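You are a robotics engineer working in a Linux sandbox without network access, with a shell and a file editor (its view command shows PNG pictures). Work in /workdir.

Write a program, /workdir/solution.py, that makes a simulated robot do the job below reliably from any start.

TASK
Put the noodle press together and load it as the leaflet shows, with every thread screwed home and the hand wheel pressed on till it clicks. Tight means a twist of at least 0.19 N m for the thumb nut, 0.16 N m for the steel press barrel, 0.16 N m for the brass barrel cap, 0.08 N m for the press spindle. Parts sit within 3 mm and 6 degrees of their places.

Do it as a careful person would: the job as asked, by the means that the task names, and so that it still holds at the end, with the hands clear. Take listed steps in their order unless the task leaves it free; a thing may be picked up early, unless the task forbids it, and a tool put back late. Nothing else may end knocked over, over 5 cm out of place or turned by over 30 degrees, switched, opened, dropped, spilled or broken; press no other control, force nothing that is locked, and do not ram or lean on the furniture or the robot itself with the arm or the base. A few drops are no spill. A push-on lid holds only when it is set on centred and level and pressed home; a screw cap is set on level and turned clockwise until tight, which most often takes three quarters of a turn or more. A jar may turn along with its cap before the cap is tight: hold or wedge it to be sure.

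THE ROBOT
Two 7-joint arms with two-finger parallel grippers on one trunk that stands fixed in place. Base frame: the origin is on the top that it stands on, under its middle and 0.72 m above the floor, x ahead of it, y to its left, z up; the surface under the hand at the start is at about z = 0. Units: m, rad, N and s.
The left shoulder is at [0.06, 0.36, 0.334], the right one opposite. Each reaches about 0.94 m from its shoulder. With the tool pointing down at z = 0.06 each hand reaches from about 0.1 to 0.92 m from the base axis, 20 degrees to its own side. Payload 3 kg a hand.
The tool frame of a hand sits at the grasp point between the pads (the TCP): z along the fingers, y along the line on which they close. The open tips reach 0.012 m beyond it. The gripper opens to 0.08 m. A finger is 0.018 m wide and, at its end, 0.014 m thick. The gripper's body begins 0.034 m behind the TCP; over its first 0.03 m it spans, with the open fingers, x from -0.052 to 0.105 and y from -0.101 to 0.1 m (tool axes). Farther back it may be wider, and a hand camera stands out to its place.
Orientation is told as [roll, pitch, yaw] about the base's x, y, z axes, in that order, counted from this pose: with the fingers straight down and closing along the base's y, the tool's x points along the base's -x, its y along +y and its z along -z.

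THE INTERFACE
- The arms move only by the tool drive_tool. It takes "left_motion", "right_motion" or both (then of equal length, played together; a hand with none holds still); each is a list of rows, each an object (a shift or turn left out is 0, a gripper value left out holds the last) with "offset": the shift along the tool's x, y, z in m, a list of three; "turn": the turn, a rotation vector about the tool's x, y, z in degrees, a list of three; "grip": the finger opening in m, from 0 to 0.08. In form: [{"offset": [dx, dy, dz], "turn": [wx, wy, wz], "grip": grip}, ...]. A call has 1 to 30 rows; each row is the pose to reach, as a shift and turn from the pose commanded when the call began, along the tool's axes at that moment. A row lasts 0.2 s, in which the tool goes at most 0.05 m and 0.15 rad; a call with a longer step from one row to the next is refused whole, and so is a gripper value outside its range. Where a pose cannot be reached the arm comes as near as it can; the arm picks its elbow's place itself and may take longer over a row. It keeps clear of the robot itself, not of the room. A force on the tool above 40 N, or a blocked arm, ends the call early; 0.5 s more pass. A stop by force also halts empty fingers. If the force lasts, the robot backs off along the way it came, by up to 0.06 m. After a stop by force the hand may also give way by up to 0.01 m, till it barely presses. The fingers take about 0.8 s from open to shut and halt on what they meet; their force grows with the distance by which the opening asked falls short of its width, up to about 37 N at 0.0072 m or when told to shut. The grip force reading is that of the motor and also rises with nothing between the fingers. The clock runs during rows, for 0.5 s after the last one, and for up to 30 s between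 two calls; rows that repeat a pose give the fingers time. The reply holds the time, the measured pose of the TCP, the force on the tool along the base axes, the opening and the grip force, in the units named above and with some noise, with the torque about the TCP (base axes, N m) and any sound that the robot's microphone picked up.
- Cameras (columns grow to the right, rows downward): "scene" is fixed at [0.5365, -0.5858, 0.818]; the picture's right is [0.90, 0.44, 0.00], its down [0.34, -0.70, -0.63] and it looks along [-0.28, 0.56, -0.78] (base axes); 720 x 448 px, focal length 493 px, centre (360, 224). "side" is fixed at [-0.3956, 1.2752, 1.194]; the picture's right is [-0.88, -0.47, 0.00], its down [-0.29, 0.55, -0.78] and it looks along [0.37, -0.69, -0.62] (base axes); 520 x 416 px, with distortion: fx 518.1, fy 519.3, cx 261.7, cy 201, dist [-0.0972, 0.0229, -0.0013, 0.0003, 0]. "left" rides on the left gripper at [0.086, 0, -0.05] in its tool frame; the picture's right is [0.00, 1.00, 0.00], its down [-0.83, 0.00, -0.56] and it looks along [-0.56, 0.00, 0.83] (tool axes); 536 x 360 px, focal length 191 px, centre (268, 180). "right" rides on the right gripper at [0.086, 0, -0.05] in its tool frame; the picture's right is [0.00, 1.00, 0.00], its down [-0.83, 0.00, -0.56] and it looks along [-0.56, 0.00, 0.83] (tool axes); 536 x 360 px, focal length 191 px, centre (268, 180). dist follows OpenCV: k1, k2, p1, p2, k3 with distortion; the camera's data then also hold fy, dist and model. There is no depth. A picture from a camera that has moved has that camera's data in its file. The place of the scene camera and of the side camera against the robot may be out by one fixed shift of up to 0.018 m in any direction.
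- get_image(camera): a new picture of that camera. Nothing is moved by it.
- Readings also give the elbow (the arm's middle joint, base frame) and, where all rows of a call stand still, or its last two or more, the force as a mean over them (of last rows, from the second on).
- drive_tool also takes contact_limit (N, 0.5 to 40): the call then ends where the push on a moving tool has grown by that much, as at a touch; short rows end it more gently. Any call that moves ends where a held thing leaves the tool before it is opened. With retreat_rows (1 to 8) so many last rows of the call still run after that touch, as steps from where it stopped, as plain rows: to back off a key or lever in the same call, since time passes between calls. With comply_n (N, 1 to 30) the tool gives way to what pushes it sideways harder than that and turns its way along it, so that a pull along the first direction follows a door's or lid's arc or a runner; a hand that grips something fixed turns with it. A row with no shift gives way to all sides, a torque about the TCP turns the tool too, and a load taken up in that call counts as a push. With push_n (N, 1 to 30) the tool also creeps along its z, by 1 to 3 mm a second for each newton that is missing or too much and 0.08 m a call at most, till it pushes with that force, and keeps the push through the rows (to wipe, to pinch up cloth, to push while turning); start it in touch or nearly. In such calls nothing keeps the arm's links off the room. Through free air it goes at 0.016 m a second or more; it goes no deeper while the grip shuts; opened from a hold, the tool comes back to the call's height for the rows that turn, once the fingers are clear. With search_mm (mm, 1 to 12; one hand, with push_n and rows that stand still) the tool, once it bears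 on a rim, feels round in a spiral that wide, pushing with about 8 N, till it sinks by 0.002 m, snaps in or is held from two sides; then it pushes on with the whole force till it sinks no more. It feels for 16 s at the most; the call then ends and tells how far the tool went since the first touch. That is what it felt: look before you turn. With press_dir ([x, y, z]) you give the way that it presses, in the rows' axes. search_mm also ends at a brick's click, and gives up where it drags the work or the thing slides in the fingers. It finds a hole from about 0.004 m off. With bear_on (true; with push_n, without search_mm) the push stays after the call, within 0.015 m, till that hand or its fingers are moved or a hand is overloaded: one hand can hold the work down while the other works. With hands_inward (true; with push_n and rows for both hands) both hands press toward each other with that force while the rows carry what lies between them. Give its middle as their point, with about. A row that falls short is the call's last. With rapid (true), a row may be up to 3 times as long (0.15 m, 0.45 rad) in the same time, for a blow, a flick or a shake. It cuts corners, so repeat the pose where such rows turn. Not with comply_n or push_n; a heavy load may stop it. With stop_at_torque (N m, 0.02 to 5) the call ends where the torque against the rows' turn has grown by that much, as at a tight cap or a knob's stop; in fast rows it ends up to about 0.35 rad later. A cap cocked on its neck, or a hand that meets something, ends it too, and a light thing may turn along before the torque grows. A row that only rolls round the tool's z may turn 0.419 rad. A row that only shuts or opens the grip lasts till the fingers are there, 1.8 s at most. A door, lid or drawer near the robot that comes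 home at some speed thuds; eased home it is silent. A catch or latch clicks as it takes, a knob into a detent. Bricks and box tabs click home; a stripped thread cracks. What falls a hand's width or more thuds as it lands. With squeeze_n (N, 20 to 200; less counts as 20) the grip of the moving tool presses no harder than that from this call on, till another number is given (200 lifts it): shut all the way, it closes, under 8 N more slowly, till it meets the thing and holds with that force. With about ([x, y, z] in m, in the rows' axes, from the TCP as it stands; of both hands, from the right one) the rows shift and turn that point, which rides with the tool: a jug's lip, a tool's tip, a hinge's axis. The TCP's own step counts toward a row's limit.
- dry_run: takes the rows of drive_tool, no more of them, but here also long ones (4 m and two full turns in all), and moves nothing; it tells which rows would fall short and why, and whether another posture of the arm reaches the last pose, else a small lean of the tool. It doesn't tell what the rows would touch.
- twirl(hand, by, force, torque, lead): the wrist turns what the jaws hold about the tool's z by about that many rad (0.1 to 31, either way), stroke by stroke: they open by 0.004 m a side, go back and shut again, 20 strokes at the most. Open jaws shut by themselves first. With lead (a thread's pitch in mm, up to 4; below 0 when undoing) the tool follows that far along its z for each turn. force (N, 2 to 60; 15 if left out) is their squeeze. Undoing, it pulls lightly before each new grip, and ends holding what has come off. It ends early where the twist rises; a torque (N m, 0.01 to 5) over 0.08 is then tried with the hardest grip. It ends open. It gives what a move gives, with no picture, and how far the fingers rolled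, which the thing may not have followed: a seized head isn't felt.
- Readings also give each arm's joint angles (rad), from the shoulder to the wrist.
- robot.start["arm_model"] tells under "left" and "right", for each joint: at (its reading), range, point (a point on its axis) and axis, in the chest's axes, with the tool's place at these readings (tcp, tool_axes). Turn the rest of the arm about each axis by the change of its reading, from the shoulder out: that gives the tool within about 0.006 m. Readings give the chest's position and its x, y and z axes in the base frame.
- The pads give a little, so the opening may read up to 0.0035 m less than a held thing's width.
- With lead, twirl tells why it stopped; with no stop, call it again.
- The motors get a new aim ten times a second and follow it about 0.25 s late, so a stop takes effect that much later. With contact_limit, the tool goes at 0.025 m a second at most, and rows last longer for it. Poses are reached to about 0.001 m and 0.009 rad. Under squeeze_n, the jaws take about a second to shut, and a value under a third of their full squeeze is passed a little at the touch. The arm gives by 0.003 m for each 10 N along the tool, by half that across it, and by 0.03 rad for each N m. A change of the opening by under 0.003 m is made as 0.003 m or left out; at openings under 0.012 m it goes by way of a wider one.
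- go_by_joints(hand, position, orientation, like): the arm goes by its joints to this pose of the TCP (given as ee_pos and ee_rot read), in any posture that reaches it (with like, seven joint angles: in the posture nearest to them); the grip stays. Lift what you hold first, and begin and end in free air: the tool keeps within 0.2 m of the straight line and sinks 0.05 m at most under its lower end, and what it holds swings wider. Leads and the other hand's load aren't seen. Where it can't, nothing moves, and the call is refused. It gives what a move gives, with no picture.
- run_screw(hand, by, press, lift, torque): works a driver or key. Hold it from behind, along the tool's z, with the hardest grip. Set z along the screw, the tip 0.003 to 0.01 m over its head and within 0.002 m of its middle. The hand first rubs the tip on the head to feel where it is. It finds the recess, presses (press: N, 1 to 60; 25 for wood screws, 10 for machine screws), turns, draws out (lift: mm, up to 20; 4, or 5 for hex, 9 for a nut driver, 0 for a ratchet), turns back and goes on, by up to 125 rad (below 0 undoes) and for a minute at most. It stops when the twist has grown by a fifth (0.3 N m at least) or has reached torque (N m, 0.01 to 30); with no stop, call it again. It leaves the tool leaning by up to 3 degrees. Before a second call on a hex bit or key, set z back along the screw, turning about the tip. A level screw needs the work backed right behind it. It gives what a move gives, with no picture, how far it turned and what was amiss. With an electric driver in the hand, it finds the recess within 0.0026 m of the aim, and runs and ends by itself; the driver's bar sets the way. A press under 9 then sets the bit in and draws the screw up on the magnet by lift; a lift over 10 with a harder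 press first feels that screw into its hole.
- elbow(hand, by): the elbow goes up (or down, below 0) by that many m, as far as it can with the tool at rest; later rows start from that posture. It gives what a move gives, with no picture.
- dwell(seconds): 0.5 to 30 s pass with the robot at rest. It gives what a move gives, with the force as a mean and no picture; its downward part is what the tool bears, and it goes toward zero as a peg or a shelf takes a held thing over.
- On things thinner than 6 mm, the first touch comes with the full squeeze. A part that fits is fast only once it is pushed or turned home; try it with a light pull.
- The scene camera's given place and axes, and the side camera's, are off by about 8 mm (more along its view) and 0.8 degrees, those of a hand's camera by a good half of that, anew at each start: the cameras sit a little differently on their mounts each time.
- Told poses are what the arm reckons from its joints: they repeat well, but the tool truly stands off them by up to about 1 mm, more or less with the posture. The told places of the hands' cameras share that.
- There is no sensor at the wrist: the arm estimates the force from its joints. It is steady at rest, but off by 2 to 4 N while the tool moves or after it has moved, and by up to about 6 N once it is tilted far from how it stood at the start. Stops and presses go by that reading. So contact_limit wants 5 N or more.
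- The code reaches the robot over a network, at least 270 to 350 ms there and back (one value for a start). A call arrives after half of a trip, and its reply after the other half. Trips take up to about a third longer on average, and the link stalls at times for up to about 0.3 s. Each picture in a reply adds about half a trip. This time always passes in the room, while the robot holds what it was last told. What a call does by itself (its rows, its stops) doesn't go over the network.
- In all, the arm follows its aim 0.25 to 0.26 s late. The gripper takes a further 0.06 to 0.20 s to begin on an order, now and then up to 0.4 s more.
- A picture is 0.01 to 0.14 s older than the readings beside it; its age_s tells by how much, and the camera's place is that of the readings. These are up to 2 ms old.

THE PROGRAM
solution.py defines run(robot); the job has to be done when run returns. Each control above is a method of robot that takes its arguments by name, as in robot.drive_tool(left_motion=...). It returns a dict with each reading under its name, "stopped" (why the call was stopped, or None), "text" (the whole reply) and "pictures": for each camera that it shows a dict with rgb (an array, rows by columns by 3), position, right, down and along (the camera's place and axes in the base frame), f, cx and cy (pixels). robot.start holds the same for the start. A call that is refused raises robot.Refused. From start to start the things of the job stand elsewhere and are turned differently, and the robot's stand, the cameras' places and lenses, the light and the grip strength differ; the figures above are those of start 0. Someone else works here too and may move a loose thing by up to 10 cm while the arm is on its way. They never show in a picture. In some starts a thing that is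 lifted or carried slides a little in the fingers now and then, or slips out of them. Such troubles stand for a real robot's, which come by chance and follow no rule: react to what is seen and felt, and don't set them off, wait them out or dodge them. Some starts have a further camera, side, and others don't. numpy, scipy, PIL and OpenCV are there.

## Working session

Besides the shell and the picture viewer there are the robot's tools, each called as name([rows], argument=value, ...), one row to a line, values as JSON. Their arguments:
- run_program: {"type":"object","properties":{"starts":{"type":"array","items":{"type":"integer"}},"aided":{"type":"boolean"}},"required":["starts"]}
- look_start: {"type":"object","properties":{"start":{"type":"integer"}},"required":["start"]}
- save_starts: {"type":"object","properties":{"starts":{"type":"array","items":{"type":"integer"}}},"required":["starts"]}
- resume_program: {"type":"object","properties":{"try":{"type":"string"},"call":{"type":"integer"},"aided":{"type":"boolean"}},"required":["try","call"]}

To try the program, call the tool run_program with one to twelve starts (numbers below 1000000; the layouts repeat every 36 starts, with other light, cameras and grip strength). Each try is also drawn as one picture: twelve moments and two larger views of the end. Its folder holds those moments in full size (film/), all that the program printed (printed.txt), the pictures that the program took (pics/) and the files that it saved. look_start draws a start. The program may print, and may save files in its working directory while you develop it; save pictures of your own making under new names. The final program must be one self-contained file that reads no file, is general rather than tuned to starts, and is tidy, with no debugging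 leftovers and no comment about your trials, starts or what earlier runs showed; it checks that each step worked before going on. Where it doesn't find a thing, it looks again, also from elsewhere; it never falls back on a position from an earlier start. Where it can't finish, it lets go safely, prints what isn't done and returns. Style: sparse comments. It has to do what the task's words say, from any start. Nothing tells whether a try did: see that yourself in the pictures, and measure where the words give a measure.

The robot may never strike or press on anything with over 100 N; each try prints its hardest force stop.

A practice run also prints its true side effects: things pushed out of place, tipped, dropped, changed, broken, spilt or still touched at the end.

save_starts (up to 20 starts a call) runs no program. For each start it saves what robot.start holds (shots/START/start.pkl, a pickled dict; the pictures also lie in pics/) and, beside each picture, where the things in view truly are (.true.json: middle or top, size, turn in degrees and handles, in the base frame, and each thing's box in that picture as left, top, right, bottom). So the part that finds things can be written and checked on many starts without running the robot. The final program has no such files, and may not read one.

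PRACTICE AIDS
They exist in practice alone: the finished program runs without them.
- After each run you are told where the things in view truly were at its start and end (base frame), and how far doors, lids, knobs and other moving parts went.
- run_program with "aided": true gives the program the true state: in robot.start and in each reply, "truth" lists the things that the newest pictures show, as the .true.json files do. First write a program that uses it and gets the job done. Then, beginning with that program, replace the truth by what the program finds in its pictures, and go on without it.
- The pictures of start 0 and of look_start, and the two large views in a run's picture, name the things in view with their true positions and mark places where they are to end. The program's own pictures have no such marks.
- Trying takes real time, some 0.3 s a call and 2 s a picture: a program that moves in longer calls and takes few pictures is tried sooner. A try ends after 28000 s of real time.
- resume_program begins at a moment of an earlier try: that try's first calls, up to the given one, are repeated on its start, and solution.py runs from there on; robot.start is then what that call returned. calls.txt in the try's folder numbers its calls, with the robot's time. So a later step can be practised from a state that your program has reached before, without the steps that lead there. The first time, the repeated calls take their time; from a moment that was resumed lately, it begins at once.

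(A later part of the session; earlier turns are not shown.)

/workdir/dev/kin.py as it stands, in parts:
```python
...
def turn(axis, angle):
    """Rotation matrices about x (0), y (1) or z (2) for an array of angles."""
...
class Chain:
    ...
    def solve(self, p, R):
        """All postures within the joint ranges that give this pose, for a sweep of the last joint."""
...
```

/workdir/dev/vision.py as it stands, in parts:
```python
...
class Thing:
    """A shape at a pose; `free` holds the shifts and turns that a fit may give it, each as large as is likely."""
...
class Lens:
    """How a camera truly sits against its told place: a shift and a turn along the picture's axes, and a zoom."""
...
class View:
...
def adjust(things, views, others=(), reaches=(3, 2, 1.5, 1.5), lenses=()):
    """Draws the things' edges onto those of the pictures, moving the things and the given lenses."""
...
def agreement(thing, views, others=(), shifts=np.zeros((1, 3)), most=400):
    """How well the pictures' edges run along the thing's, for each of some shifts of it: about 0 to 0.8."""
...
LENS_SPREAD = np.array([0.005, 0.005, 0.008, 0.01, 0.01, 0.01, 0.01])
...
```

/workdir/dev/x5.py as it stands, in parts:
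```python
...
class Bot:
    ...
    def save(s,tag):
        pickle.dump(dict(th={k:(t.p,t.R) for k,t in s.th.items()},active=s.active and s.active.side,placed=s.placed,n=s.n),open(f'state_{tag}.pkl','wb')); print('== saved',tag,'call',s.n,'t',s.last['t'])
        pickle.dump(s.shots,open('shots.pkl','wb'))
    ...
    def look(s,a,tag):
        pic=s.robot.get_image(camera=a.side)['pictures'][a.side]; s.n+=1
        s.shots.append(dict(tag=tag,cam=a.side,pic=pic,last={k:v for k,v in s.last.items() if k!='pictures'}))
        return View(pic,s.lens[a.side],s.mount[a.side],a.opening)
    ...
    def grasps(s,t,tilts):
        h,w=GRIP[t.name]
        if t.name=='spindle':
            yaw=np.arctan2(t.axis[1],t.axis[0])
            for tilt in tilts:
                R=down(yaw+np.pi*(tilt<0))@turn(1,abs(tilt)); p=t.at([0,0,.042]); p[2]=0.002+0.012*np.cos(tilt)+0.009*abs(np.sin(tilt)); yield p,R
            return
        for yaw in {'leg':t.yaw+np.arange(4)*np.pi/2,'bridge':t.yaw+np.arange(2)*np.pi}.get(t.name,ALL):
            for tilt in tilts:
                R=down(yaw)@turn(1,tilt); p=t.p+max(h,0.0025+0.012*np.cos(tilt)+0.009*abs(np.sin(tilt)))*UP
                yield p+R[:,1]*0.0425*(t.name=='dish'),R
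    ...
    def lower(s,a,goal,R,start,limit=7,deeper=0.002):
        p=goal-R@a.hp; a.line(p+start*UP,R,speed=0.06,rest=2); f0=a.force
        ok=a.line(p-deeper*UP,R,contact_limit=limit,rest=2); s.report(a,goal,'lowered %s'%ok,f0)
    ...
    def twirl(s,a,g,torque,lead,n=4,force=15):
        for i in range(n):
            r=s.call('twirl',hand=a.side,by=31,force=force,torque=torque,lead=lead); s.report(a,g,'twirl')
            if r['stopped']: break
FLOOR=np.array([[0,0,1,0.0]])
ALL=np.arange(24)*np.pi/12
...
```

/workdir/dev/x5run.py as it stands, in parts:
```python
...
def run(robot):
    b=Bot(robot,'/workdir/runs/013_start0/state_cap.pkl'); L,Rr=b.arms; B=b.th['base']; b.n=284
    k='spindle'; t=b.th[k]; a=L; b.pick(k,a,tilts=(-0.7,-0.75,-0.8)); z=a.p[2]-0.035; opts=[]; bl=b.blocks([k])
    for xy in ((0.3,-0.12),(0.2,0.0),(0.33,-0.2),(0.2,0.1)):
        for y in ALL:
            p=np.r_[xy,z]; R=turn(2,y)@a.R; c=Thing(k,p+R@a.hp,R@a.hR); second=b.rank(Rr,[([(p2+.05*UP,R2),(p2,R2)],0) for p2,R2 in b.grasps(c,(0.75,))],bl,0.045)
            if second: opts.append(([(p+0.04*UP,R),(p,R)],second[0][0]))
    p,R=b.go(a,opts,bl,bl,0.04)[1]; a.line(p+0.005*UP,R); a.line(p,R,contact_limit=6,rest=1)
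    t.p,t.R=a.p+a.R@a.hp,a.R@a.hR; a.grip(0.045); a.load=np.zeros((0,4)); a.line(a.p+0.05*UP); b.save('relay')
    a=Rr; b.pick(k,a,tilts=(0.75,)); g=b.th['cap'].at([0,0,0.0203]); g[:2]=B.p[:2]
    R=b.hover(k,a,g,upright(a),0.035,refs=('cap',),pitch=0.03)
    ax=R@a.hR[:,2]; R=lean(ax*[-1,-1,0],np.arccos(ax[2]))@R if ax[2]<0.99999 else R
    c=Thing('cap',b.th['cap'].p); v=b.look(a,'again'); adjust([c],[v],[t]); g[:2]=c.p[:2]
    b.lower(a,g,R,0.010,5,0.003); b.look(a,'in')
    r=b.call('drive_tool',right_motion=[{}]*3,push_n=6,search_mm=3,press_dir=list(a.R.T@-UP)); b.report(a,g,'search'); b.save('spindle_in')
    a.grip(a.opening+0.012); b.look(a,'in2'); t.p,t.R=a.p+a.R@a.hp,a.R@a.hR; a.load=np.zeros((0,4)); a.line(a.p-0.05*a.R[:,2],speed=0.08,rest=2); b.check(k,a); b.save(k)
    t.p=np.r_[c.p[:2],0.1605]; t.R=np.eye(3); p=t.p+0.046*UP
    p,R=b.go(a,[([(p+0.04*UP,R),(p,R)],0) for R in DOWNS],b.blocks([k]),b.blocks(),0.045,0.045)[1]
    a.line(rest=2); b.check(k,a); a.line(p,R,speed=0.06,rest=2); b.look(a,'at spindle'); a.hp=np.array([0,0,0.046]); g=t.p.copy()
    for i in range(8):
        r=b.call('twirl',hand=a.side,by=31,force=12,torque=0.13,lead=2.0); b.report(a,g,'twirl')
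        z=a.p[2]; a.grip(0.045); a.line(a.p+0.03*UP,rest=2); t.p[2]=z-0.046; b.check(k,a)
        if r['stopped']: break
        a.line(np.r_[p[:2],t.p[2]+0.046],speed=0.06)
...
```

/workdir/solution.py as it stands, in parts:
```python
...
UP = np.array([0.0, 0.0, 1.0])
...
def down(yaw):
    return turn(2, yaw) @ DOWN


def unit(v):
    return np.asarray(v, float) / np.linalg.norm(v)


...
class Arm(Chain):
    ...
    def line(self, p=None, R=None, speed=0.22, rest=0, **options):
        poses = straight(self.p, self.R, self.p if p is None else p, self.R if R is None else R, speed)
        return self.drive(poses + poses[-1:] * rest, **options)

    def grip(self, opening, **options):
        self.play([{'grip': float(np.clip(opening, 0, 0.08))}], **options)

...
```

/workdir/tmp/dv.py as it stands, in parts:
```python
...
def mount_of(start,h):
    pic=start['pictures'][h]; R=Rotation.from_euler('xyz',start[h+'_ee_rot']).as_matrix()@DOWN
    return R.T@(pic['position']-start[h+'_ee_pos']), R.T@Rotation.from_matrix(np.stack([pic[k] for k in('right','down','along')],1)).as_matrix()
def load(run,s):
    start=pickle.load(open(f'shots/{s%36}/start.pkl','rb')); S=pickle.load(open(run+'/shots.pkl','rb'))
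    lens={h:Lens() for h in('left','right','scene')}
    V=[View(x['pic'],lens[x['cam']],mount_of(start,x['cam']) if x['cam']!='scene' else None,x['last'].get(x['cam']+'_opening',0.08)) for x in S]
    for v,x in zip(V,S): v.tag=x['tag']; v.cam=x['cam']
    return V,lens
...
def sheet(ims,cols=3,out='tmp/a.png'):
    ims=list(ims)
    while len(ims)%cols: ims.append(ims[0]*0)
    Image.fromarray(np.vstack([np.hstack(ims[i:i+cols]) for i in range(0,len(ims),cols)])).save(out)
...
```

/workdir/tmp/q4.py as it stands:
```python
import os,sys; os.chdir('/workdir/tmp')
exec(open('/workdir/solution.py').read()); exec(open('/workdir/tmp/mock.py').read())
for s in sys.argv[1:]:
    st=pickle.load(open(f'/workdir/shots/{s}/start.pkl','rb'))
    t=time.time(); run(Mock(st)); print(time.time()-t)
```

resume_program(try="013_start0", call=284, aided=true)

```text
start 0: the program ran to its end; ended at 1065 s after 88 calls; force stops 0; side effects: none; picture: runs/016_start0/film.png
truly, at the start (base frame, m): press leg middle [0.416, 0.234, 0.048], turned -91.0 degrees; press leg middle [0.415, 0.184, 0.048], turned -91.0 degrees; green catch dish middle [0.257, 0.207, 0.011], turned 97.0 degrees; blue press bridge middle [0.131, 0.044, 0.01], turned 65.0 degrees; pierced brass die middle [0.132, 0.192, 0.004], turned -177.0 degrees; red seal ring middle [0.177, -0.137, 0.004], turned 112.0 degrees; rice dough plug middle [0.09, -0.206, 0.017], turned -176.0 degrees; wooden piston middle [0.411, -0.071, 0.011], turned 120.0 degrees; thumb nut middle [0.377, 0.338, 0.008], turned -34.0 degrees; thumb nut middle [0.353, 0.281, 0.008], turned -72.0 degrees; steel press barrel middle [0.35, -0.34, 0.032], turned -34.0 degrees; brass barrel cap middle [0.285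, -0.158, 0.013], turned 107.0 degrees; press spindle middle [0.221, 0.336, 0.011], turned -13.0 degrees; black hand wheel middle [0.41, -0.235, 0.009], turned -149.0 degrees; leaflet middle [0.61, 0.027, 0.121], turned -87.0 degrees; pan support middle [0.357, 0.463, 0.048], turned 0.0 degrees
truly, at the end (base frame, m): press leg middle [0.315, -0.018, 0.053], turned -92.0 degrees; green catch dish middle [0.257, 0.207, 0.011], turned 97.0 degrees; blue press bridge middle [0.316, 0.051, 0.084], turned 90.0 degrees; red seal ring middle [0.159, -0.182, 0.004], turned 88.0 degrees; thumb nut middle [0.315, -0.018, 0.091], turned -110.0 degrees; thumb nut middle [0.315, 0.118, 0.091], turned -55.0 degrees; steel press barrel middle [0.316, 0.051, 0.118], turned -94.0 degrees; brass barrel cap middle [0.316, 0.051, 0.153], turned 152.0 degrees; press spindle middle [0.251, -0.082, 0.011], turned -176.0 degrees; black hand wheel middle [0.315, 0.05, 0.175], turned -119.0 degrees; leg rack middle [0.415, 0.184, 0.011], turned -91.0 degrees; pan support middle [0.357, 0.551, 0.048], turned 0.0 degrees; burner frame middle [0.326, 0.72, 0.023], turned -90.0 degrees; pan support middle [0.357, 0.507, 0.048], turned 0.0 degrees; leaflet middle [0.589, 0.72, 0.121], turned -90.0 degrees; leaflet middle [0.61, 0.027, 0.121], turned -87.0 degrees
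5, -0.13, -0.08] open 23.5 q7 -0.15 t 1002.9
== saved spindle_in call 329 t 1002.9
    drive_tool  ['heard: thud']
   after: score -0.00 [ -3.8  -3.2 143.7] yaw -0.0
   truth [('steel press barrel', [0.315, 0.051, 0.118], 0, -94.0), ('brass barrel cap', [0.315, 0.051, 0.153], 0, 152.0)]
== saved spindle call 333 t 1006.6
   at cost 0.7 q [1.0, -0.08, 0.01, 2.4, 0.0, 0.82, -0.3] got [0.57, -0.08, 0.44, 2.4, 0.06, 0.82, -0.34] off [-0.1 -0.  -0.3] t 1012.3
   after: score 0.05 [  0.1  -0.5 153.4] yaw -0.0
   truth [('steel press barrel', [0.315, 0.051, 0.118], 0, -94.0), ('brass barrel cap', [0.315, 0.051, 0.153], 0, 152.0)]
    twirl the jaws are shut, and hold nothing ['fingers rolled: 0.0', 'strokes: 0']
    twirl part at [  0.2  -0.1 160.6] force [-0.6 -0.4  0.2] torque [-0.09, -0.13, 0.1] open 0.0 q7 -0.30 t 1020.5
   after: score 0.06 [ -0.   -0.6 152.6] yaw -0.0
   truth [('steel press barrel', [0.315, 0.051, 0.118], 0, -94.0), ('brass barrel cap', [0.315, 0.051, 0.153], 0, 152.0)]
== saved spindle_home call 345 t 1023.4
   at cost 0.3 q [0.35, 0.16, -0.01, 2.8, 0.01, 0.19, -0.45] got [0.25, 0.16, 0.07, 2.8, -0.1, 0.19, -0.36] off [ 0.4  0.6 -0.1] t 1030.0
pick wheel right score 0.50 [ 411.1 -235.3    0. ] yaw 45
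   gripped 51.9 force 36.8 [-0.1 -0.4  0.1] [-0.1  0.2 -0.2]
   at cost 0.3 q [1.0, -0.08, 0.01, 2.39, 0.0, 0.83, -0.3] got [0.55, -0.09, 0.46, 2.4, 0.05, 0.83, -0.33] off [-0.3  0.1  0.1] t 1043.2
   held: score 0.35 shift [-0.5 -0.4  0.1] turn [-0.  -0.1 -0. ] opening 51.9 yaw 75
   ref cap score 0.58 [-0.2 -0.2  0. ] 0.0
   ref spindle score 0.07 [0.7 1.8 0. ] -0.0
    lowered True part at [ -0.3  -0.4 199.1] force [ 0.7  0.2 -0.3] torque [-0.09, -0.02, 0.16] open 51.9 q7 -0.30 t 1048.7
== saved wheel_on call 364 t 1048.7
    push 8 part at [ -0.1  -0.1 175.6] force [-0.5 -0.4  0.9] torque [-0.01, -0.1, 0.03] open 51.9 q7 -0.27 t 1051.9
    push 15 part at [  0.1   0.4 166.1] force [-2.2 -3.3 13.1] torque [-0.07, 0.04, 0.05] open 51.9 q7 -0.26 t 1054.8
    push 22 part at [  0.2   0.6 166.1] force [-3.6 -5.4 19.8] torque [-0.1, -0.03, 0.12] open 51.9 q7 -0.26 t 1057.6
    push 30 part at [  0.4   0.8 166.1] force [-4.4 -8.8 29.6] torque [-0.13, 0.03, 0.14] open 51.9 q7 -0.26 t 1060.4
   after: score 0.38 [  0.2  -0.4 165.8] yaw 29.6
   truth [('steel press barrel', [0.316, 0.051, 0.118], 0, -94.0), ('brass barrel cap', [0.316, 0.051, 0.153], 0, 152.0), ('black hand wheel', [0.315, 0.05, 0.175], 0, -119.0)]
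== saved wheel call 372 t 1064.6
```

```bash
cd /workdir; cat runs/016_start0/printed.txt | cut -c1-420 | sed -e "s/('rice dough[^)]*), //" -e "s/('steel press[^)]*), //" | head -40
```

```text
   at cost 1.1 q [0.03, 0.07, 0.13, 2.94, -0.05, 0.94, 0.0] got [0.91, 0.1, -0.7, 2.93, 0.05, 0.94, -0.08] off [ 1.1 -0.5 -0.6] t 933.6
pick spindle left score 0.28 [250.  330.1   5.2] yaw -14
   gripped 24.1 force 37.2 [ 0.  -0.1  1.1] [ 0.2  0.7 -0.1]
   at cost 2.6 q [1.74, 0.73, -0.59, 2.02, -1.32, 0.33, -0.8] got [1.48, 0.65, -0.3, 2.01, -1.48, 0.48, -0.76] off [-0.4  0.4  0.1] t 953.7
== saved relay call 306 t 958.6
   at cost 0.8 q [0.37, 0.27, -0.03, 2.55, 0.48, 1.03, 0.2] got [0.18, 0.28, 0.16, 2.56, 0.42, 1.0, 0.25] off [ 0.9  0.2 -0.4] t 974.7
pick spindle right score 0.39 [ 289.7 -191.9    5.6] yaw -24
    drive_tool stopped in row 2 (right hand): the force on the tool changed by as much as was asked; the commanded  []
   gripped 23.8 force 37.6 [ 0.2 -0.3  2. ] [0.5 0.4 2.7]
   at cost 0.8 q [1.15, -0.14, -0.16, 2.82, -0.06, -0.19, 0.0] got [1.58, -0.15, -0.42, 2.78, 0.66, -0.19, -0.6] off [0.1 0.5 0.3] t 988.7
   held: score 0.40 shift [-1.  -0.8  2. ] turn [ 0.  -0.6  0. ] opening 23.8 yaw 60
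   ref cap score 0.54 [ 0.  -0.5  0. ] 0.0
    drive_tool stopped in row 1 (right hand): the force on the tool changed by as much as was asked; the commanded  []
    lowered False part at [  0.9  -0.1 165.9] force [1.1 1.4 0. ] torque [0.04, -0.19, -0.14] open 23.8 q7 -0.24 t 994.0
    drive_tool stopped in row 3 (right hand): it sank and bears again, or is held from two sides; the commanded pos ['the right tool went since the first touch: [-0.0039, -0.0036, -0.0105]']
    search part at [ -3.5  -3.9 155. ] force [-0.6 -1.   0.6] torque [0.05, -0.13, -0.08] open 23.5 q7 -0.15 t 1002.9
== saved spindle_in call 329 t 1002.9
    drive_tool  ['heard: thud']
   after: score -0.00 [ -3.8  -3.2 143.7] yaw -0.0
   truth [('brass barrel cap', [0.315, 0.051, 0.153], 0, 152.0)]
== saved spindle call 333 t 1006.6
   at cost 0.7 q [1.0, -0.08, 0.01, 2.4, 0.0, 0.82, -0.3] got [0.57, -0.08, 0.44, 2.4, 0.06, 0.82, -0.34] off [-0.1 -0.  -0.3] t 1012.3
   after: score 0.05 [  0.1  -0.5 153.4] yaw -0.0
   truth [('brass barrel cap', [0.315, 0.051, 0.153], 0, 152.0)]
    twirl the jaws are shut, and hold nothing ['fingers rolled: 0.0', 'strokes: 0']
    twirl part at [  0.2  -0.1 160.6] force [-0.6 -0.4  0.2] torque [-0.09, -0.13, 0.1] open 0.0 q7 -0.30 t 1020.5
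   after: score 0.06 [ -0.   -0.6 152.6] yaw -0.0
   truth [('brass barrel cap', [0.315, 0.051, 0.153], 0, 152.0)]
== saved spindle_home call 345 t 1023.4
   at cost 0.3 q [0.35, 0.16, -0.01, 2.8, 0.01, 0.19, -0.45] got [0.25, 0.16, 0.07, 2.8, -0.1, 0.19, -0.36] off [ 0.4  0.6 -0.1] t 1030.0
pick wheel right score 0.50 [ 411.1 -235.3    0. ] yaw 45
   gripped 51.9 force 36.8 [-0.1 -0.4  0.1] [-0.1  0.2 -0.2]
   at cost 0.3 q [1.0, -0.08, 0.01, 2.39, 0.0, 0.83, -0.3] got [0.55, -0.09, 0.46, 2.4, 0.05, 0.83, -0.33] off [-0.3  0.1  0.1] t 1043.2
   held: score 0.35 shift [-0.5 -0.4  0.1] turn [-0.  -0.1 -0. ] opening 51.9 yaw 75
   ref cap score 0.58 [-0.2 -0.2  0. ] 0.0
   ref spindle score 0.07 [0.7 1.8 0. ] -0.0
    lowered True part at [ -0.3  -0.4 199.1] force [ 0.7  0.2 -0.3] torque [-0.09, -0.02, 0.16] open 51.9 q7 -0.30 t 1048.7
== saved wheel_on call 364 t 1048.7
    push 8 part at [ -0.1  -0.1 175.6] force [-0.5 -0.4  0.9] torque [-0.01, -0.1, 0.03] open 51.9 q7 -0.27 t 1051.9
    push 15 part at [  0.1   0.4 166.1] force [-2.2 -3.3 13.1] torque [-0.07, 0.04, 0.05] open 51.9 q7 -0.26 t 1054.8
```

```bash
cd /workdir
python3 - <<'EOF'
s=open('dev/x5.py').read()
s=s.replace("p[2]=0.002+0.012*np.cos(tilt)+0.009*abs(np.sin(tilt))","p[2]=0.0025+0.0135*np.cos(tilt)+0.011*abs(np.sin(tilt))")
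open('dev/x5.py','w').write(s)
s=open('dev/x5run.py').read()
old=s[s.index("    b.lower(a,g,R,0.010,5,0.003)"):s.index("    a.grip(a.opening+0.012); b.look(a,'in2')")]
new='''    d=unit(R[:,2]*[1,1,0])
    for off in (0,1.5,-1.5,3,-3,4.5):
        a.line(a.p+0.003*UP); b.lower(a,g+d*off/1000,R,0.009,5,0.001); b.look(a,'in')
        if (a.p+a.R@a.hp)[2]<0.1635: break
    b.save('spindle_in')
'''
s=s.replace(old,new).replace("    k='spindle'; t=b.th[k]; a=L;","    b.th['ring'].p=np.array([.178,-.138,0]); b.placed.remove('ring')\n    k='spindle'; t=b.th[k]; a=L;")
s=s.replace("        if r['stopped']: break\n","        if 'nothing' in (r['stopped'] or ''): return\n        if r['stopped']: break\n")
open('dev/x5run.py','w').write(s)
EOF
cat dev/{kin,motion,vision,shapes,x5,x5run}.py > solution.py;  python3 tmp/q4.py 0 2>&1 | tail -5
```

```text
    push 30 part at [  0.    0.  194.3] force [0. 0. 0.] torque [0.0, 0.0, 0.0] open 24.0 q7 -0.25 t 113.19999999999996
   after: score 0.00 [  0.2   0.1 182.3] yaw 30.0
   truth []
== saved wheel call 371 t 115.89999999999996
1.92600679397583
```

resume_program(try="013_start0", call=284, aided=true)

```text
start 0: the program ran to its end; ended at 1178 s after 97 calls; force stops 0; side effects: none; picture: runs/017_start0/film.png
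truly, at the start (base frame, m): press leg middle [0.416, 0.234, 0.048], turned -91.0 degrees; press leg middle [0.415, 0.184, 0.048], turned -91.0 degrees; green catch dish middle [0.257, 0.207, 0.011], turned 97.0 degrees; blue press bridge middle [0.131, 0.044, 0.01], turned 65.0 degrees; pierced brass die middle [0.132, 0.192, 0.004], turned -177.0 degrees; red seal ring middle [0.177, -0.137, 0.004], turned 112.0 degrees; rice dough plug middle [0.09, -0.206, 0.017], turned -176.0 degrees; wooden piston middle [0.411, -0.071, 0.011], turned 120.0 degrees; thumb nut middle [0.377, 0.338, 0.008], turned -34.0 degrees; thumb nut middle [0.353, 0.281, 0.008], turned -72.0 degrees; steel press barrel middle [0.35, -0.34, 0.032], turned -34.0 degrees; brass barrel cap middle [0.285, -0.158, 0.013], turned 107.0 degrees; press spindle middle [0.221, 0.336, 0.011], turned -13.0 degrees; black hand wheel middle [0.41, -0.235, 0.009], turned -149.0 degrees; leaflet middle [0.61, 0.027, 0.121], turned -87.0 degrees; pan support middle [0.357, 0.463, 0.048], turned 0.0 degrees
truly, at the end (base frame, m): press leg middle [0.315, -0.018, 0.053], turned -92.0 degrees; green catch dish middle [0.257, 0.207, 0.011], turned 97.0 degrees; blue press bridge middle [0.315, 0.051, 0.084], turned 90.0 degrees; red seal ring middle [0.178, -0.138, 0.004], turned 108.0 degrees; thumb nut middle [0.315, -0.018, 0.091], turned -110.0 degrees; thumb nut middle [0.315, 0.118, 0.091], turned -55.0 degrees; steel press barrel middle [0.315, 0.051, 0.118], turned -93.0 degrees; brass barrel cap middle [0.315, 0.051, 0.153], turned 152.0 degrees; press spindle middle [0.315, 0.051, 0.18], turned 5.0 degrees; black hand wheel middle [0.315, 0.051, 0.207], turned 167.0 degrees; pan support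 middle [0.357, 0.551, 0.048], turned 0.0 degrees; burner frame middle [0.326, 0.72, 0.023], turned -90.0 degrees; leg rack middle [0.415, 0.184, 0.011], turned -91.0 degrees; pan support middle [0.357, 0.507, 0.048], turned 0.0 degrees; leaflet middle [0.589, 0.72, 0.121], turned -90.0 degrees; air sleeve middle [0.27, 0.555, 0.018], turned 90.0 degrees
olled: 17.628', 'strokes: 7']
    twirl part at [  0.5   1.2 154.2] force [0.6 0.7 0.8] torque [-0.09, 0.1, 0.14] open 38.0 q7 1.64 t 1084.7
   after: score 0.38 [  0.9  -0.2 153.6] yaw 0.0
   truth [('steel press barrel', [0.316, 0.051, 0.118], 0, -94.0), ('brass barrel cap', [0.316, 0.051, 0.153], 0, 152.0), ('press spindle', [0.316, 0.051, 0.183], 0, 70.0)]
    twirl the twist at the wrist rose to the torque asked for ['fingers rolled: 7.226', 'strokes: 5']
    twirl part at [ -0.2   1.7 149.9] force [ 0.4 -0.1  0.1] torque [-0.07, -0.02, 0.02] open 38.0 q7 -1.44 t 1135.6
   after: score 0.35 [  0.7  -1.  150.9] yaw 0.0
   truth [('steel press barrel', [0.316, 0.051, 0.118], 0, -93.0), ('brass barrel cap', [0.316, 0.051, 0.153], 0, 152.0), ('press spindle', [0.316, 0.051, 0.18], 0, 5.0)]
== saved spindle_home call 356 t 1138.2
   at cost 0.3 q [0.33, 0.16, 0.01, 2.8, -0.01, 0.19, -1.75] got [0.15, 0.16, 0.16, 2.8, -0.14, 0.18, -1.65] off [-0.4  0.   0. ] t 1143.3
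pick wheel right score 0.50 [ 410.6 -235.6    0. ] yaw 120
   gripped 53.1 force 36.7 [0.1 0.4 0.1] [0.2 0.  0. ]
   at cost 0.4 q [1.01, -0.08, -0.0, 2.4, -0.0, 0.82, -0.3] got [0.56, -0.09, 0.45, 2.4, 0.05, 0.82, -0.33] off [ 1.3 -1.  -0.3] t 1155.8
   held: score 0.31 shift [-1.3 -0.4 -0.1] turn [ 0.  -0.1  0. ] opening 53.1 yaw 75
   ref cap score 0.50 [-0.1 -0.3  0. ] 0.0
   ref spindle score 0.30 [-0.7 -0.2  0. ] 0.0
    drive_tool stopped in row 2 (right hand): the force on the tool changed by as much as was asked; the commanded  []
    lowered False part at [ -0.4   0.6 200.2] force [-0.6  0.4  1.7] torque [-0.07, -0.09, 0.16] open 53.1 q7 -0.30 t 1161.1
== saved wheel_on call 373 t 1161.1
    push 8 part at [ -0.7   1.  200. ] force [-1.1 -0.2  7.7] torque [-0.08, -0.06, 0.1] open 53.1 q7 -0.30 t 1164.4
    push 15 part at [  0.2   1.2 199.8] force [-1.4  0.1 14.5] torque [-0.08, 0.0, 0.12] open 53.1 q7 -0.30 t 1167.2
    drive_tool  ['heard: snap']
    push 22 part at [  0.3   1.4 198.6] force [-1.2 -5.3 21.3] torque [-0.1, 0.25, 0.05] open 53.1 q7 -0.30 t 1170.1
    push 30 part at [  1.5   2.1 197.2] force [-0.8 -6.3 28.6] torque [-0.09, 0.15, -0.04] open 53.4 q7 -0.29 t 1172.9
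   after: score 0.45 [  0.5   0.7 198.3] yaw -45.0
   truth [('steel press barrel', [0.315, 0.051, 0.118], 0, -93.0), ('brass barrel cap', [0.315, 0.051, 0.153], 0, 152.0), ('press spindle', [0.315, 0.051, 0.18], 0, 5.0), ('black hand wheel', [0.315, 0.051, 0.207], 0, 167.0)]
== saved wheel call 381 t 1177.0
```

```bash
cd /workdir; cat runs/017_start0/printed.txt | cut -c1-420 | sed -e "s/('rice dough[^)]*), //" -e "s/('steel press[^)]*), //" | head -42
```

```text
   at cost 1.2 q [-0.01, 0.06, 0.17, 2.94, -0.05, 0.95, 0.0] got [0.92, 0.08, -0.73, 2.94, 0.04, 0.95, -0.08] off [ 1.  -0.1 -0.2] t 933.7
pick spindle left score 0.27 [250.2 330.8   5.2] yaw -12
    drive_tool stopped in row 2 (left hand): the force on the tool changed by as much as was asked; the commanded p []
   gripped 24.1 force 37.0 [-0.3  0.5  1.2] [ 0.6 -0.7  1.1]
   at cost 2.4 q [1.76, 0.73, -0.61, 2.03, -1.22, 0.35, -0.85] got [1.5, 0.64, -0.32, 2.01, -1.42, 0.5, -0.78] off [0.9 1.  0.7] t 952.6
== saved relay call 306 t 957.6
   at cost 0.6 q [0.34, 0.27, 0.01, 2.54, 0.43, 1.04, 0.2] got [0.18, 0.27, 0.17, 2.55, 0.38, 1.02, 0.24] off [-0.6  0.4 -0.8] t 973.6
pick spindle right score 0.43 [ 291.7 -187.6    5.6] yaw -6
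   gripped 23.8 force 37.1 [ 0.6 -0.2  0. ] [-0.2  0.1 -0.1]
   at cost 1.0 q [0.95, 0.32, 0.02, 1.85, 0.1, 1.6, -3.0] got [0.18, 0.48, 0.89, 1.85, -0.17, 1.61, -2.76] off [-0.1 -0.6 -0.8] t 991.5
   held: score 0.35 shift [-1.9 -0.   2.7] turn [-0.  -0.7 -0. ] opening 23.8 yaw -135
   ref cap score 0.62 [ 0.3 -0.7  0. ] 0.0
    drive_tool stopped in row 2 (right hand): the force on the tool changed by as much as was asked; the commanded  []
    lowered False part at [  0.    0.2 165.7] force [-1.4  0.5  0.8] torque [-0.07, 0.06, 0.2] open 23.8 q7 -2.75 t 998.1
    drive_tool stopped in row 3 (right hand): the force on the tool changed by as much as was asked; the commanded  []
    lowered False part at [ -0.7   0.  160.5] force [-1.2 -0.5  1.4] torque [0.02, 0.02, 0.24] open 23.8 q7 -2.75 t 1002.7
== saved spindle_in call 334 t 1002.7
   after: score 0.35 [ -0.4  -1.7 160.5] yaw 0.0
   truth [('brass barrel cap', [0.316, 0.051, 0.153], 0, 152.0), ('press spindle', [0.316, 0.051, 0.19], 0, 1.0)]
== saved spindle call 338 t 1006.9
   at cost 0.7 q [1.01, -0.08, -0.0, 2.4, -0.0, 0.82, -0.3] got [0.33, -0.1, 0.68, 2.4, 0.08, 0.82, -0.36] off [ 0.5 -0.4  0.1] t 1017.1
   after: score 0.30 [  0.3  -0.9 160.4] yaw 0.0
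   truth [('brass barrel cap', [0.316, 0.051, 0.153], 0, 152.0), ('press spindle', [0.316, 0.051, 0.19], 0, 1.0)]
    twirl  ['fingers rolled: 17.628', 'strokes: 7']
    twirl part at [  0.5   1.2 154.2] force [0.6 0.7 0.8] torque [-0.09, 0.1, 0.14] open 38.0 q7 1.64 t 1084.7
   after: score 0.38 [  0.9  -0.2 153.6] yaw 0.0
   truth [('brass barrel cap', [0.316, 0.051, 0.153], 0, 152.0), ('press spindle', [0.316, 0.051, 0.183], 0, 70.0)]
    twirl the twist at the wrist rose to the torque asked for ['fingers rolled: 7.226', 'strokes: 5']
    twirl part at [ -0.2   1.7 149.9] force [ 0.4 -0.1  0.1] torque [-0.07, -0.02, 0.02] open 38.0 q7 -1.44 t 1135.6
   after: score 0.35 [  0.7  -1.  150.9] yaw 0.0
   truth [('brass barrel cap', [0.316, 0.051, 0.153], 0, 152.0), ('press spindle', [0.316, 0.051, 0.18], 0, 5.0)]
== saved spindle_home call 356 t 1138.2
   at cost 0.3 q [0.33, 0.16, 0.01, 2.8, -0.01, 0.19, -1.75] got [0.15, 0.16, 0.16, 2.8, -0.14, 0.18, -1.65] off [-0.4  0.   0. ] t 1143.3
pick wheel right score 0.50 [ 410.6 -235.6    0. ] yaw 120
   gripped 53.1 force 36.7 [0.1 0.4 0.1] [0.2 0.  0. ]
   at cost 0.4 q [1.01, -0.08, -0.0, 2.4, -0.0, 0.82, -0.3] got [0.56, -0.09, 0.45, 2.4, 0.05, 0.82, -0.33] off [ 1.3 -1.  -0.3] t 1155.8
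   held: score 0.31 shift [-1.3 -0.4 -0.1] turn [ 0.  -0.1  0. ] opening 53.1 yaw 75
   ref cap score 0.50 [-0.1 -0.3  0. ] 0.0
   ref spindle score 0.30 [-0.7 -0.2  0. ] 0.0
    drive_tool stopped in row 2 (right hand): the force on the tool changed by as much as was asked; the commanded  []
    lowered False part at [ -0.4   0.6 200.2] force [-0.6  0.4  1.7] torque [-0.07, -0.09, 0.16] open 53.1 q7 -0.30 t 1161.1
== saved wheel_on call 373 t 1161.1
```

```bash
cd /workdir
python3 - <<'EOF'
import pickle,json,glob,collections,numpy as np,cv2
print(cv2.__version__, hasattr(cv2,'SIFT_create'))
T=pickle.load(open('tmp/T.pkl','rb'))
for k,v in T.items():
    print(k,len(v),collections.Counter(tuple(t['size']) for s,t in v).most_common(4))
print(T['leaflet'][0])
by=collections.defaultdict(list)
for s,t in T['leaflet']: by[s].append((t['centre'][:2],t['yaw'],t['size']))
for s in range(0,36,3): print(s,by[s])
EOF
python3 - <<'EOF'
exec(open('/workdir/tmp/dv.py').read())
S=pickle.load(open('runs/012_start41/shots.pkl','rb'))
sheet([cv2.resize(x['pic']['rgb'],None,fx=.75,fy=.75,interpolation=cv2.INTER_AREA) for x in S],4)
EOF
```

```text
4.12.0 True
press leg 72 [((0.014, 0.014, 0.086), 72)]
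green catch dish 36 [((0.088, 0.088, 0.022), 36)]
blue press bridge 36 [((0.166, 0.064, 0.02), 36)]
pierced brass die 36 [((0.044, 0.044, 0.008), 36)]
red seal ring 36 [((0.044, 0.044, 0.008), 36)]
rice dough plug 36 [((0.034, 0.034, 0.034), 36)]
wooden piston 36 [((0.036, 0.036, 0.022), 36)]
thumb nut 71 [((0.027, 0.027, 0.015), 71)]
steel press barrel 36 [((0.058, 0.058, 0.064), 36)]
brass barrel cap 36 [((0.054, 0.054, 0.026), 36)]
press spindle 36 [((0.025, 0.025, 0.059), 36)]
black hand wheel 36 [((0.054, 0.054, 0.017), 36)]
leaflet 29 [((0.42, 0.227, 0.242), 29)]
pan support 38 [((0.056, 0.008, 0.08), 38)]
leg rack 6 [((0.15, 0.048, 0.022), 6)]
(0, {'name': 'leaflet', 'centre': [0.61, 0.027, 0.121], 'size': [0.42, 0.227, 0.242], 'yaw': -87.0, 'tilt': 0, 'foot_top_z': [0.0, 0.242], 'box': [0, 94, 169, 296]})
0 [([0.61, 0.027], -87.0, [0.42, 0.227, 0.242])]
3 []
6 [([0.552, -0.051], -89.0, [0.42, 0.227, 0.242])]
9 []
12 []
15 [([0.622, -0.138], -91.0, [0.42, 0.227, 0.242])]
18 [([0.624, -0.007], -89.0, [0.42, 0.227, 0.242])]
21 [([0.627, 0.023], -90.0, [0.42, 0.227, 0.242])]
24 [([0.557, 0.052], -91.0, [0.42, 0.227, 0.242])]
27 [([0.56, 0.024], -92.0, [0.42, 0.227, 0.242])]
30 [([0.608, -0.021], -89.0, [0.42, 0.227, 0.242])]
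33 [([0.621, -0.048], -90.0, [0.42, 0.227, 0.242])]
```

View /workdir/tmp/a.png

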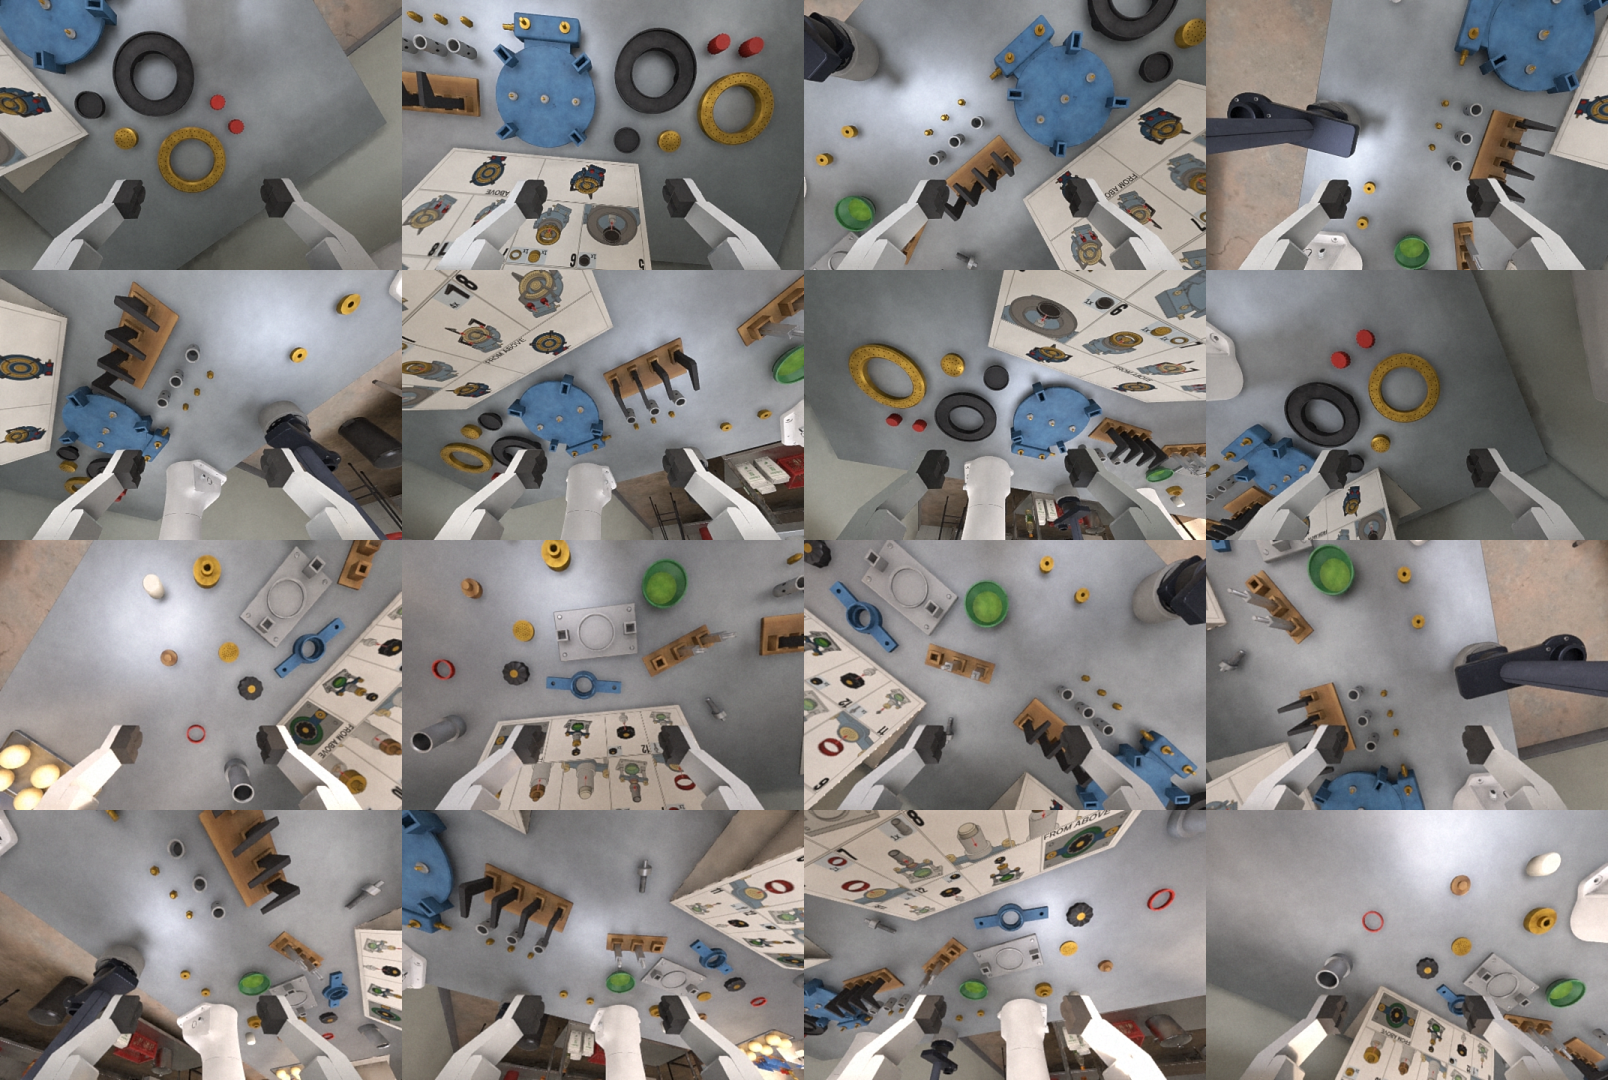

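```bash
cd /workdir; cat >> tmp/dv.py <<'EOF'
NAMES={'press leg':'leg','green catch dish':'dish','blue press bridge':'bridge','pierced brass die':'die','red seal ring':'ring','rice dough plug':'dough','wooden piston':'piston','thumb nut':'nut','steel press barrel':'barrel','brass barrel cap':'cap','press spindle':'spindle','black hand wheel':'wheel','leg rack':'rack'}
TT=pickle.load(open('tmp/T.pkl','rb'))
def truth(s):
    out=[]
    for k,n in NAMES.items():
        for st,t in TT[k]:
            if st==s%36:
                x=Thing(n,[*t['centre'][:2],0.005*(n=='leg')],turn(2,np.radians(t['yaw']))); x.raw=t; out.append(x)
    return out
def survey(run):
    start=pickle.load(open(run+'/start.pkl','rb')); S=pickle.load(open(run+'/shots.pkl','rb')); lens={h:Lens() for h in('left','right')}
    st0=pickle.load(open('shots/0/start.pkl','rb'))
    V=[View(x['pic'],lens[x['cam']],mount_of(st0,x['cam']),x['last'][x['cam']+'_opening']) for x in S]
    for v,x in zip(V,S): v.tag=x['tag']; v.cam=x['cam']
    return V,lens
EOF
cat > tmp/s1.py <<'EOF'
exec(open('/workdir/tmp/dv.py').read())
from scipy.optimize import least_squares
import time
def features(v):
    grey=cv2.resize(v.rgb.mean(2),None,fx=1,fy=1).astype(np.uint8)
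    k,d=cv2.SIFT_create(1200,contrastThreshold=0.025).detectAndCompute(grey,None)
    P=np.array([x.pt for x in k])-0.25
    return P,np.sqrt(d/d.sum(1,keepdims=True))
def rays(v,P):
    r=np.c_[(P-v.centre)/v.f,np.ones(len(P))]@v.axes.T
    return r/np.linalg.norm(r,axis=1,keepdims=True)
def meet(a,b,P,Q):
    ra,rb,t=rays(a,P),rays(b,Q),b.eye-a.eye; n=np.cross(ra,rb); s=(n*n).sum(1)+1e-9
    da=(np.cross(t,rb)*n).sum(1)/s; db=(np.cross(t,ra)*n).sum(1)/s
    return a.f*(n@t)/np.sqrt(s)/np.hypot(da,db),da,db,a.eye+ra*da[:,None]
def calibrate(V,lenses,verbose=False):
    F=[features(v) for v in V]; M=[]
    for i,a in enumerate(V):
        for j,b in enumerate(V[:i]):
            S=F[i][1]@F[j][1].T; best=S.argmax(1); top=np.sort(S,1)[:,-2:]
            ok=(S.argmax(0)[best]==np.arange(len(S)))&((1-top[:,1])<0.65*(1-top[:,0]))
            P,Q=F[i][0][ok],F[j][0][best[ok]]; r,da,db,X=meet(a,b,P,Q)
            ok=(abs(r)<20)&(np.minimum(da,db)>0.12)&(X[:,2]>-0.9)&(np.linalg.norm(P-Q,axis=1)>3)
            if ok.sum()>=3: M.append((a,b,P[ok],Q[ok]))
    def res(x):
        for l,e in zip(lenses,x.reshape(-1,7)): l.error=e*LENS_SPREAD
        return np.concatenate([meet(*m)[0] for m in M])
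    x=np.zeros(7*len(lenses))
    for scale in (8,4,2,1,0.6,0.6):
        r=res(x); J=np.stack([(res(x+1e-3*e)-r)/1e-3 for e in np.eye(len(x))],1); step=0*x
        for _ in range(5):
            W=J.T/(scale**2+(r+J@step)**2); step=-np.linalg.solve(W@J+np.eye(len(x)),W@r+x)
        x=x+step
    r=res(x)
    if verbose: print('matches',len(r),'inl',(abs(r)<1).sum(),'med',np.median(abs(r)),'sd',np.sqrt(np.diag(np.linalg.inv(W@J)))[:7]*LENS_SPREAD*1000)
    return np.vstack([meet(*m)[3] for m in M])[abs(r)<0.7]
if __name__=='__main__':
  out={}
  for s in range(36,48):
    V,lens=survey(f'runs/012_start{s}'); t0=time.time(); L=list(lens.values()); X=calibrate(V,L,True); e0=[l.error.copy() for l in L]; t1=time.time()-t0
    th=[t for t in truth(s) if t.name not in('spindle','rack','leg')]; p0=np.array([t.p for t in th])
    adjust(th,V,th); d0=np.array([t.p for t in th])-p0; sc0=np.mean([agreement(t,V,th)[0] for t in th])
    adjust(th,V,th,lenses=L,reaches=(2,1.5,1.5)); d=np.array([t.p for t in th])-p0
    print(s,'%.1fs'%t1,'score %.2f -> %.2f'%(sc0,np.mean([agreement(t,V,th)[0] for t in th])),'rms',np.sqrt((d0**2).mean(0))[:2]*1000,np.sqrt((d**2).mean(0))[:2]*1000)
    for l,e in zip(L,e0): print('    ',e*1000,'->',l.error*1000)
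    out[s]=(e0,[l.error for l in L],X)
  pickle.dump(out,open('tmp/cal.pkl','wb'))
EOF
python3 tmp/s1.py
```

```text
matches 907 inl 483 med 0.6777768188564642 sd [0.34 0.63 1.58 1.56 0.77 0.78 4.08]
36 1.3s score 0.47 -> 0.51 rms [1.06 0.64] [0.82 0.51]
     [ 2.58 -4.49  1.03 -1.46  9.78 -8.48  0.22] -> [  2.8   -4.88   0.49  -2.09  10.84 -10.41   6.48]
     [  0.32   3.25   4.28   9.3   10.68  -1.26 -10.17] -> [ 1.15  1.69  3.73  5.09  8.97 -1.47 -6.22]
matches 1084 inl 604 med 0.6343610411758072 sd [0.27 0.6  1.71 1.34 0.69 0.64 4.24]
37 1.4s score 0.43 -> 0.52 rms [0.8  1.07] [0.46 0.55]
     [ 6.01 -0.41  7.68  4.69 -0.4   3.94 -5.6 ] -> [ 5.98  1.02  4.01  5.14 -0.56  3.77 -3.23]
     [ 2.6  -0.18  4.76 11.96  0.52 -4.98 -9.24] -> [ 2.78  0.65 -0.57 10.98 -0.49 -4.48 -1.1 ]
matches 675 inl 390 med 0.48311796305118687 sd [0.28 0.68 1.56 1.73 0.83 0.86 4.95]
38 1.1s score 0.34 -> 0.52 rms [1.36 1.32] [0.68 0.66]
     [ 2.24  4.31 -0.53  4.8   1.66  7.45 -1.41] -> [ 1.7   3.01 -0.5   5.1   2.64  6.49  7.35]
     [-1.42  0.65  4.16 -8.42 -3.27  0.44 -4.11] -> [-1.32 -0.99  6.91 -8.61 -4.01  1.06  2.91]
matches 815 inl 483 med 0.48152022939975403 sd [0.34 0.66 1.48 1.36 0.79 0.86 3.85]
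39 1.2s score 0.45 -> 0.49 rms [1.26 0.58] [1.09 0.54]
     [-3.16  1.92  2.91 -8.3   6.04 -6.16  1.06] -> [ -3.27  -0.23  -2.08 -14.69   6.48  -7.23  22.36]
     [-2.11 -0.73  8.58  2.57 -8.94  1.87 -8.68] -> [ -2.1    1.89  11.4   10.15  -9.42   2.44 -18.22]
matches 1361 inl 738 med 0.6965248809477808 sd [0.24 0.57 1.22 1.3  0.61 0.68 3.43]
40 1.6s score 0.50 -> 0.52 rms [0.64 0.78] [0.54 0.72]
     [-0.18  1.12 -3.18 -8.08  2.02 -6.59  1.  ] -> [ 0.39  2.12 -1.75 -4.92  0.56 -5.05 -2.23]
     [ 1.92 -0.43 -0.42 -7.07 -1.31 -3.79 -6.41] -> [  2.3   -2.27  -4.05 -11.23  -2.53  -2.56   9.79]
matches 1190 inl 541 med 1.4780420301449282 sd [0.26 0.6  1.4  1.11 0.76 0.76 3.65]
41 1.6s score 0.50 -> 0.52 rms [0.57 0.85] [0.47 0.61]
     [-1.02  1.69  3.75 -7.41 -0.41  7.11 -3.59] -> [-1.25  2.61  2.54 -5.09 -0.73  9.13 -1.72]
     [  1.58  -0.22   5.58   7.08  -3.31  -1.43 -14.35] -> [ 1.25 -1.75  1.42  2.63 -2.84 -2.33  1.21]
matches 1444 inl 828 med 0.5633889715435376 sd [0.31 0.5  1.23 1.21 0.75 0.67 3.51]
42 1.8s score 0.44 -> 0.50 rms [0.9  1.17] [0.53 1.23]
     [-1.84  7.69 -4.67  3.62 -1.21 -6.74 -4.82] -> [-2.2   5.34 -7.5  -0.68  0.41 -8.26 10.69]
     [ -4.9   -0.51   2.25  -2.63   0.6   -7.26 -20.13] -> [-4.43 -2.48 -0.67 -5.51 -0.82 -6.57 -2.62]
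matches 1053 inl 571 med 0.7347712975288115 sd [0.27 0.58 1.48 1.29 0.7  0.66 4.05]
43 1.4s score 0.50 -> 0.51 rms [1.   0.73] [0.89 0.69]
     [ 4.74 -2.13 -2.4  -2.06 -5.64  3.28 -3.06] -> [ 4.32 -0.94 -3.38  0.28 -3.91  3.36 -3.25]
     [ 5.   -4.66 -4.36 -1.71  6.05  6.87 -7.28] -> [ 5.25 -4.59 -6.84 -2.44  5.65  5.44 -1.61]
matches 1481 inl 803 med 0.619407246581392 sd [0.23 0.49 1.28 1.18 0.59 0.64 3.5 ]
44 1.7s score 0.42 -> 0.53 rms [1.3  0.93] [0.87 0.72]
     [ 1.89 -1.4   4.82  6.97 -1.18  8.12  0.4 ] -> [ 2.74 -0.49  2.26  6.15 -3.    8.22  0.3 ]
     [-1.47 -2.3  -1.09  6.65  3.62  5.16 -8.64] -> [-1.66 -1.4  -7.25  5.51  3.98  4.85  0.51]
matches 1321 inl 645 med 1.1486577910896303 sd [0.28 0.6  1.53 1.37 0.73 0.73 4.4 ]
45 1.6s score 0.49 -> 0.51 rms [1.08 0.82] [0.82 0.88]
     [ 1.5   1.61  5.8  -1.04 -5.52 12.78 -7.74] -> [  0.73  -2.58  -6.95 -13.29  -2.55   9.42  33.88]
     [ -0.11   1.09   3.2   -0.54   4.95  -8.79 -14.79] -> [-0.1   2.02 -0.59  0.54  4.38 -6.6  -5.45]
matches 972 inl 566 med 0.47318406811513614 sd [0.33 0.58 1.48 1.33 0.76 0.82 4.09]
46 1.3s score 0.47 -> 0.52 rms [1.01 1.01] [0.67 0.66]
     [ 4.08 -4.32  1.19 -3.5  -2.38 -1.68 -2.42] -> [ 3.95 -5.56 -0.61 -5.77 -1.73 -2.72  8.31]
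     [-2.09 -2.25  5.47 12.23  1.79 -6.07 -5.55] -> [-1.91 -3.56  4.69  9.4   1.33 -5.38  3.34]
matches 1284 inl 685 med 0.7467119840714519 sd [0.28 0.68 1.31 1.55 0.68 0.73 3.97]
47 1.8s score 0.49 -> 0.51 rms [0.84 0.9 ] [0.98 0.59]
     [  4.97  -1.54  -5.11 -10.68  -1.71  -6.26  -2.09] -> [ 4.37 -0.17 -4.46 -5.93 -0.02 -6.88 -9.96]
     [ -1.67   3.92   8.68  -1.25 -17.     2.44  -2.86] -> [ -1.49   2.16   2.35  -6.84 -17.93   3.31  15.89]
```

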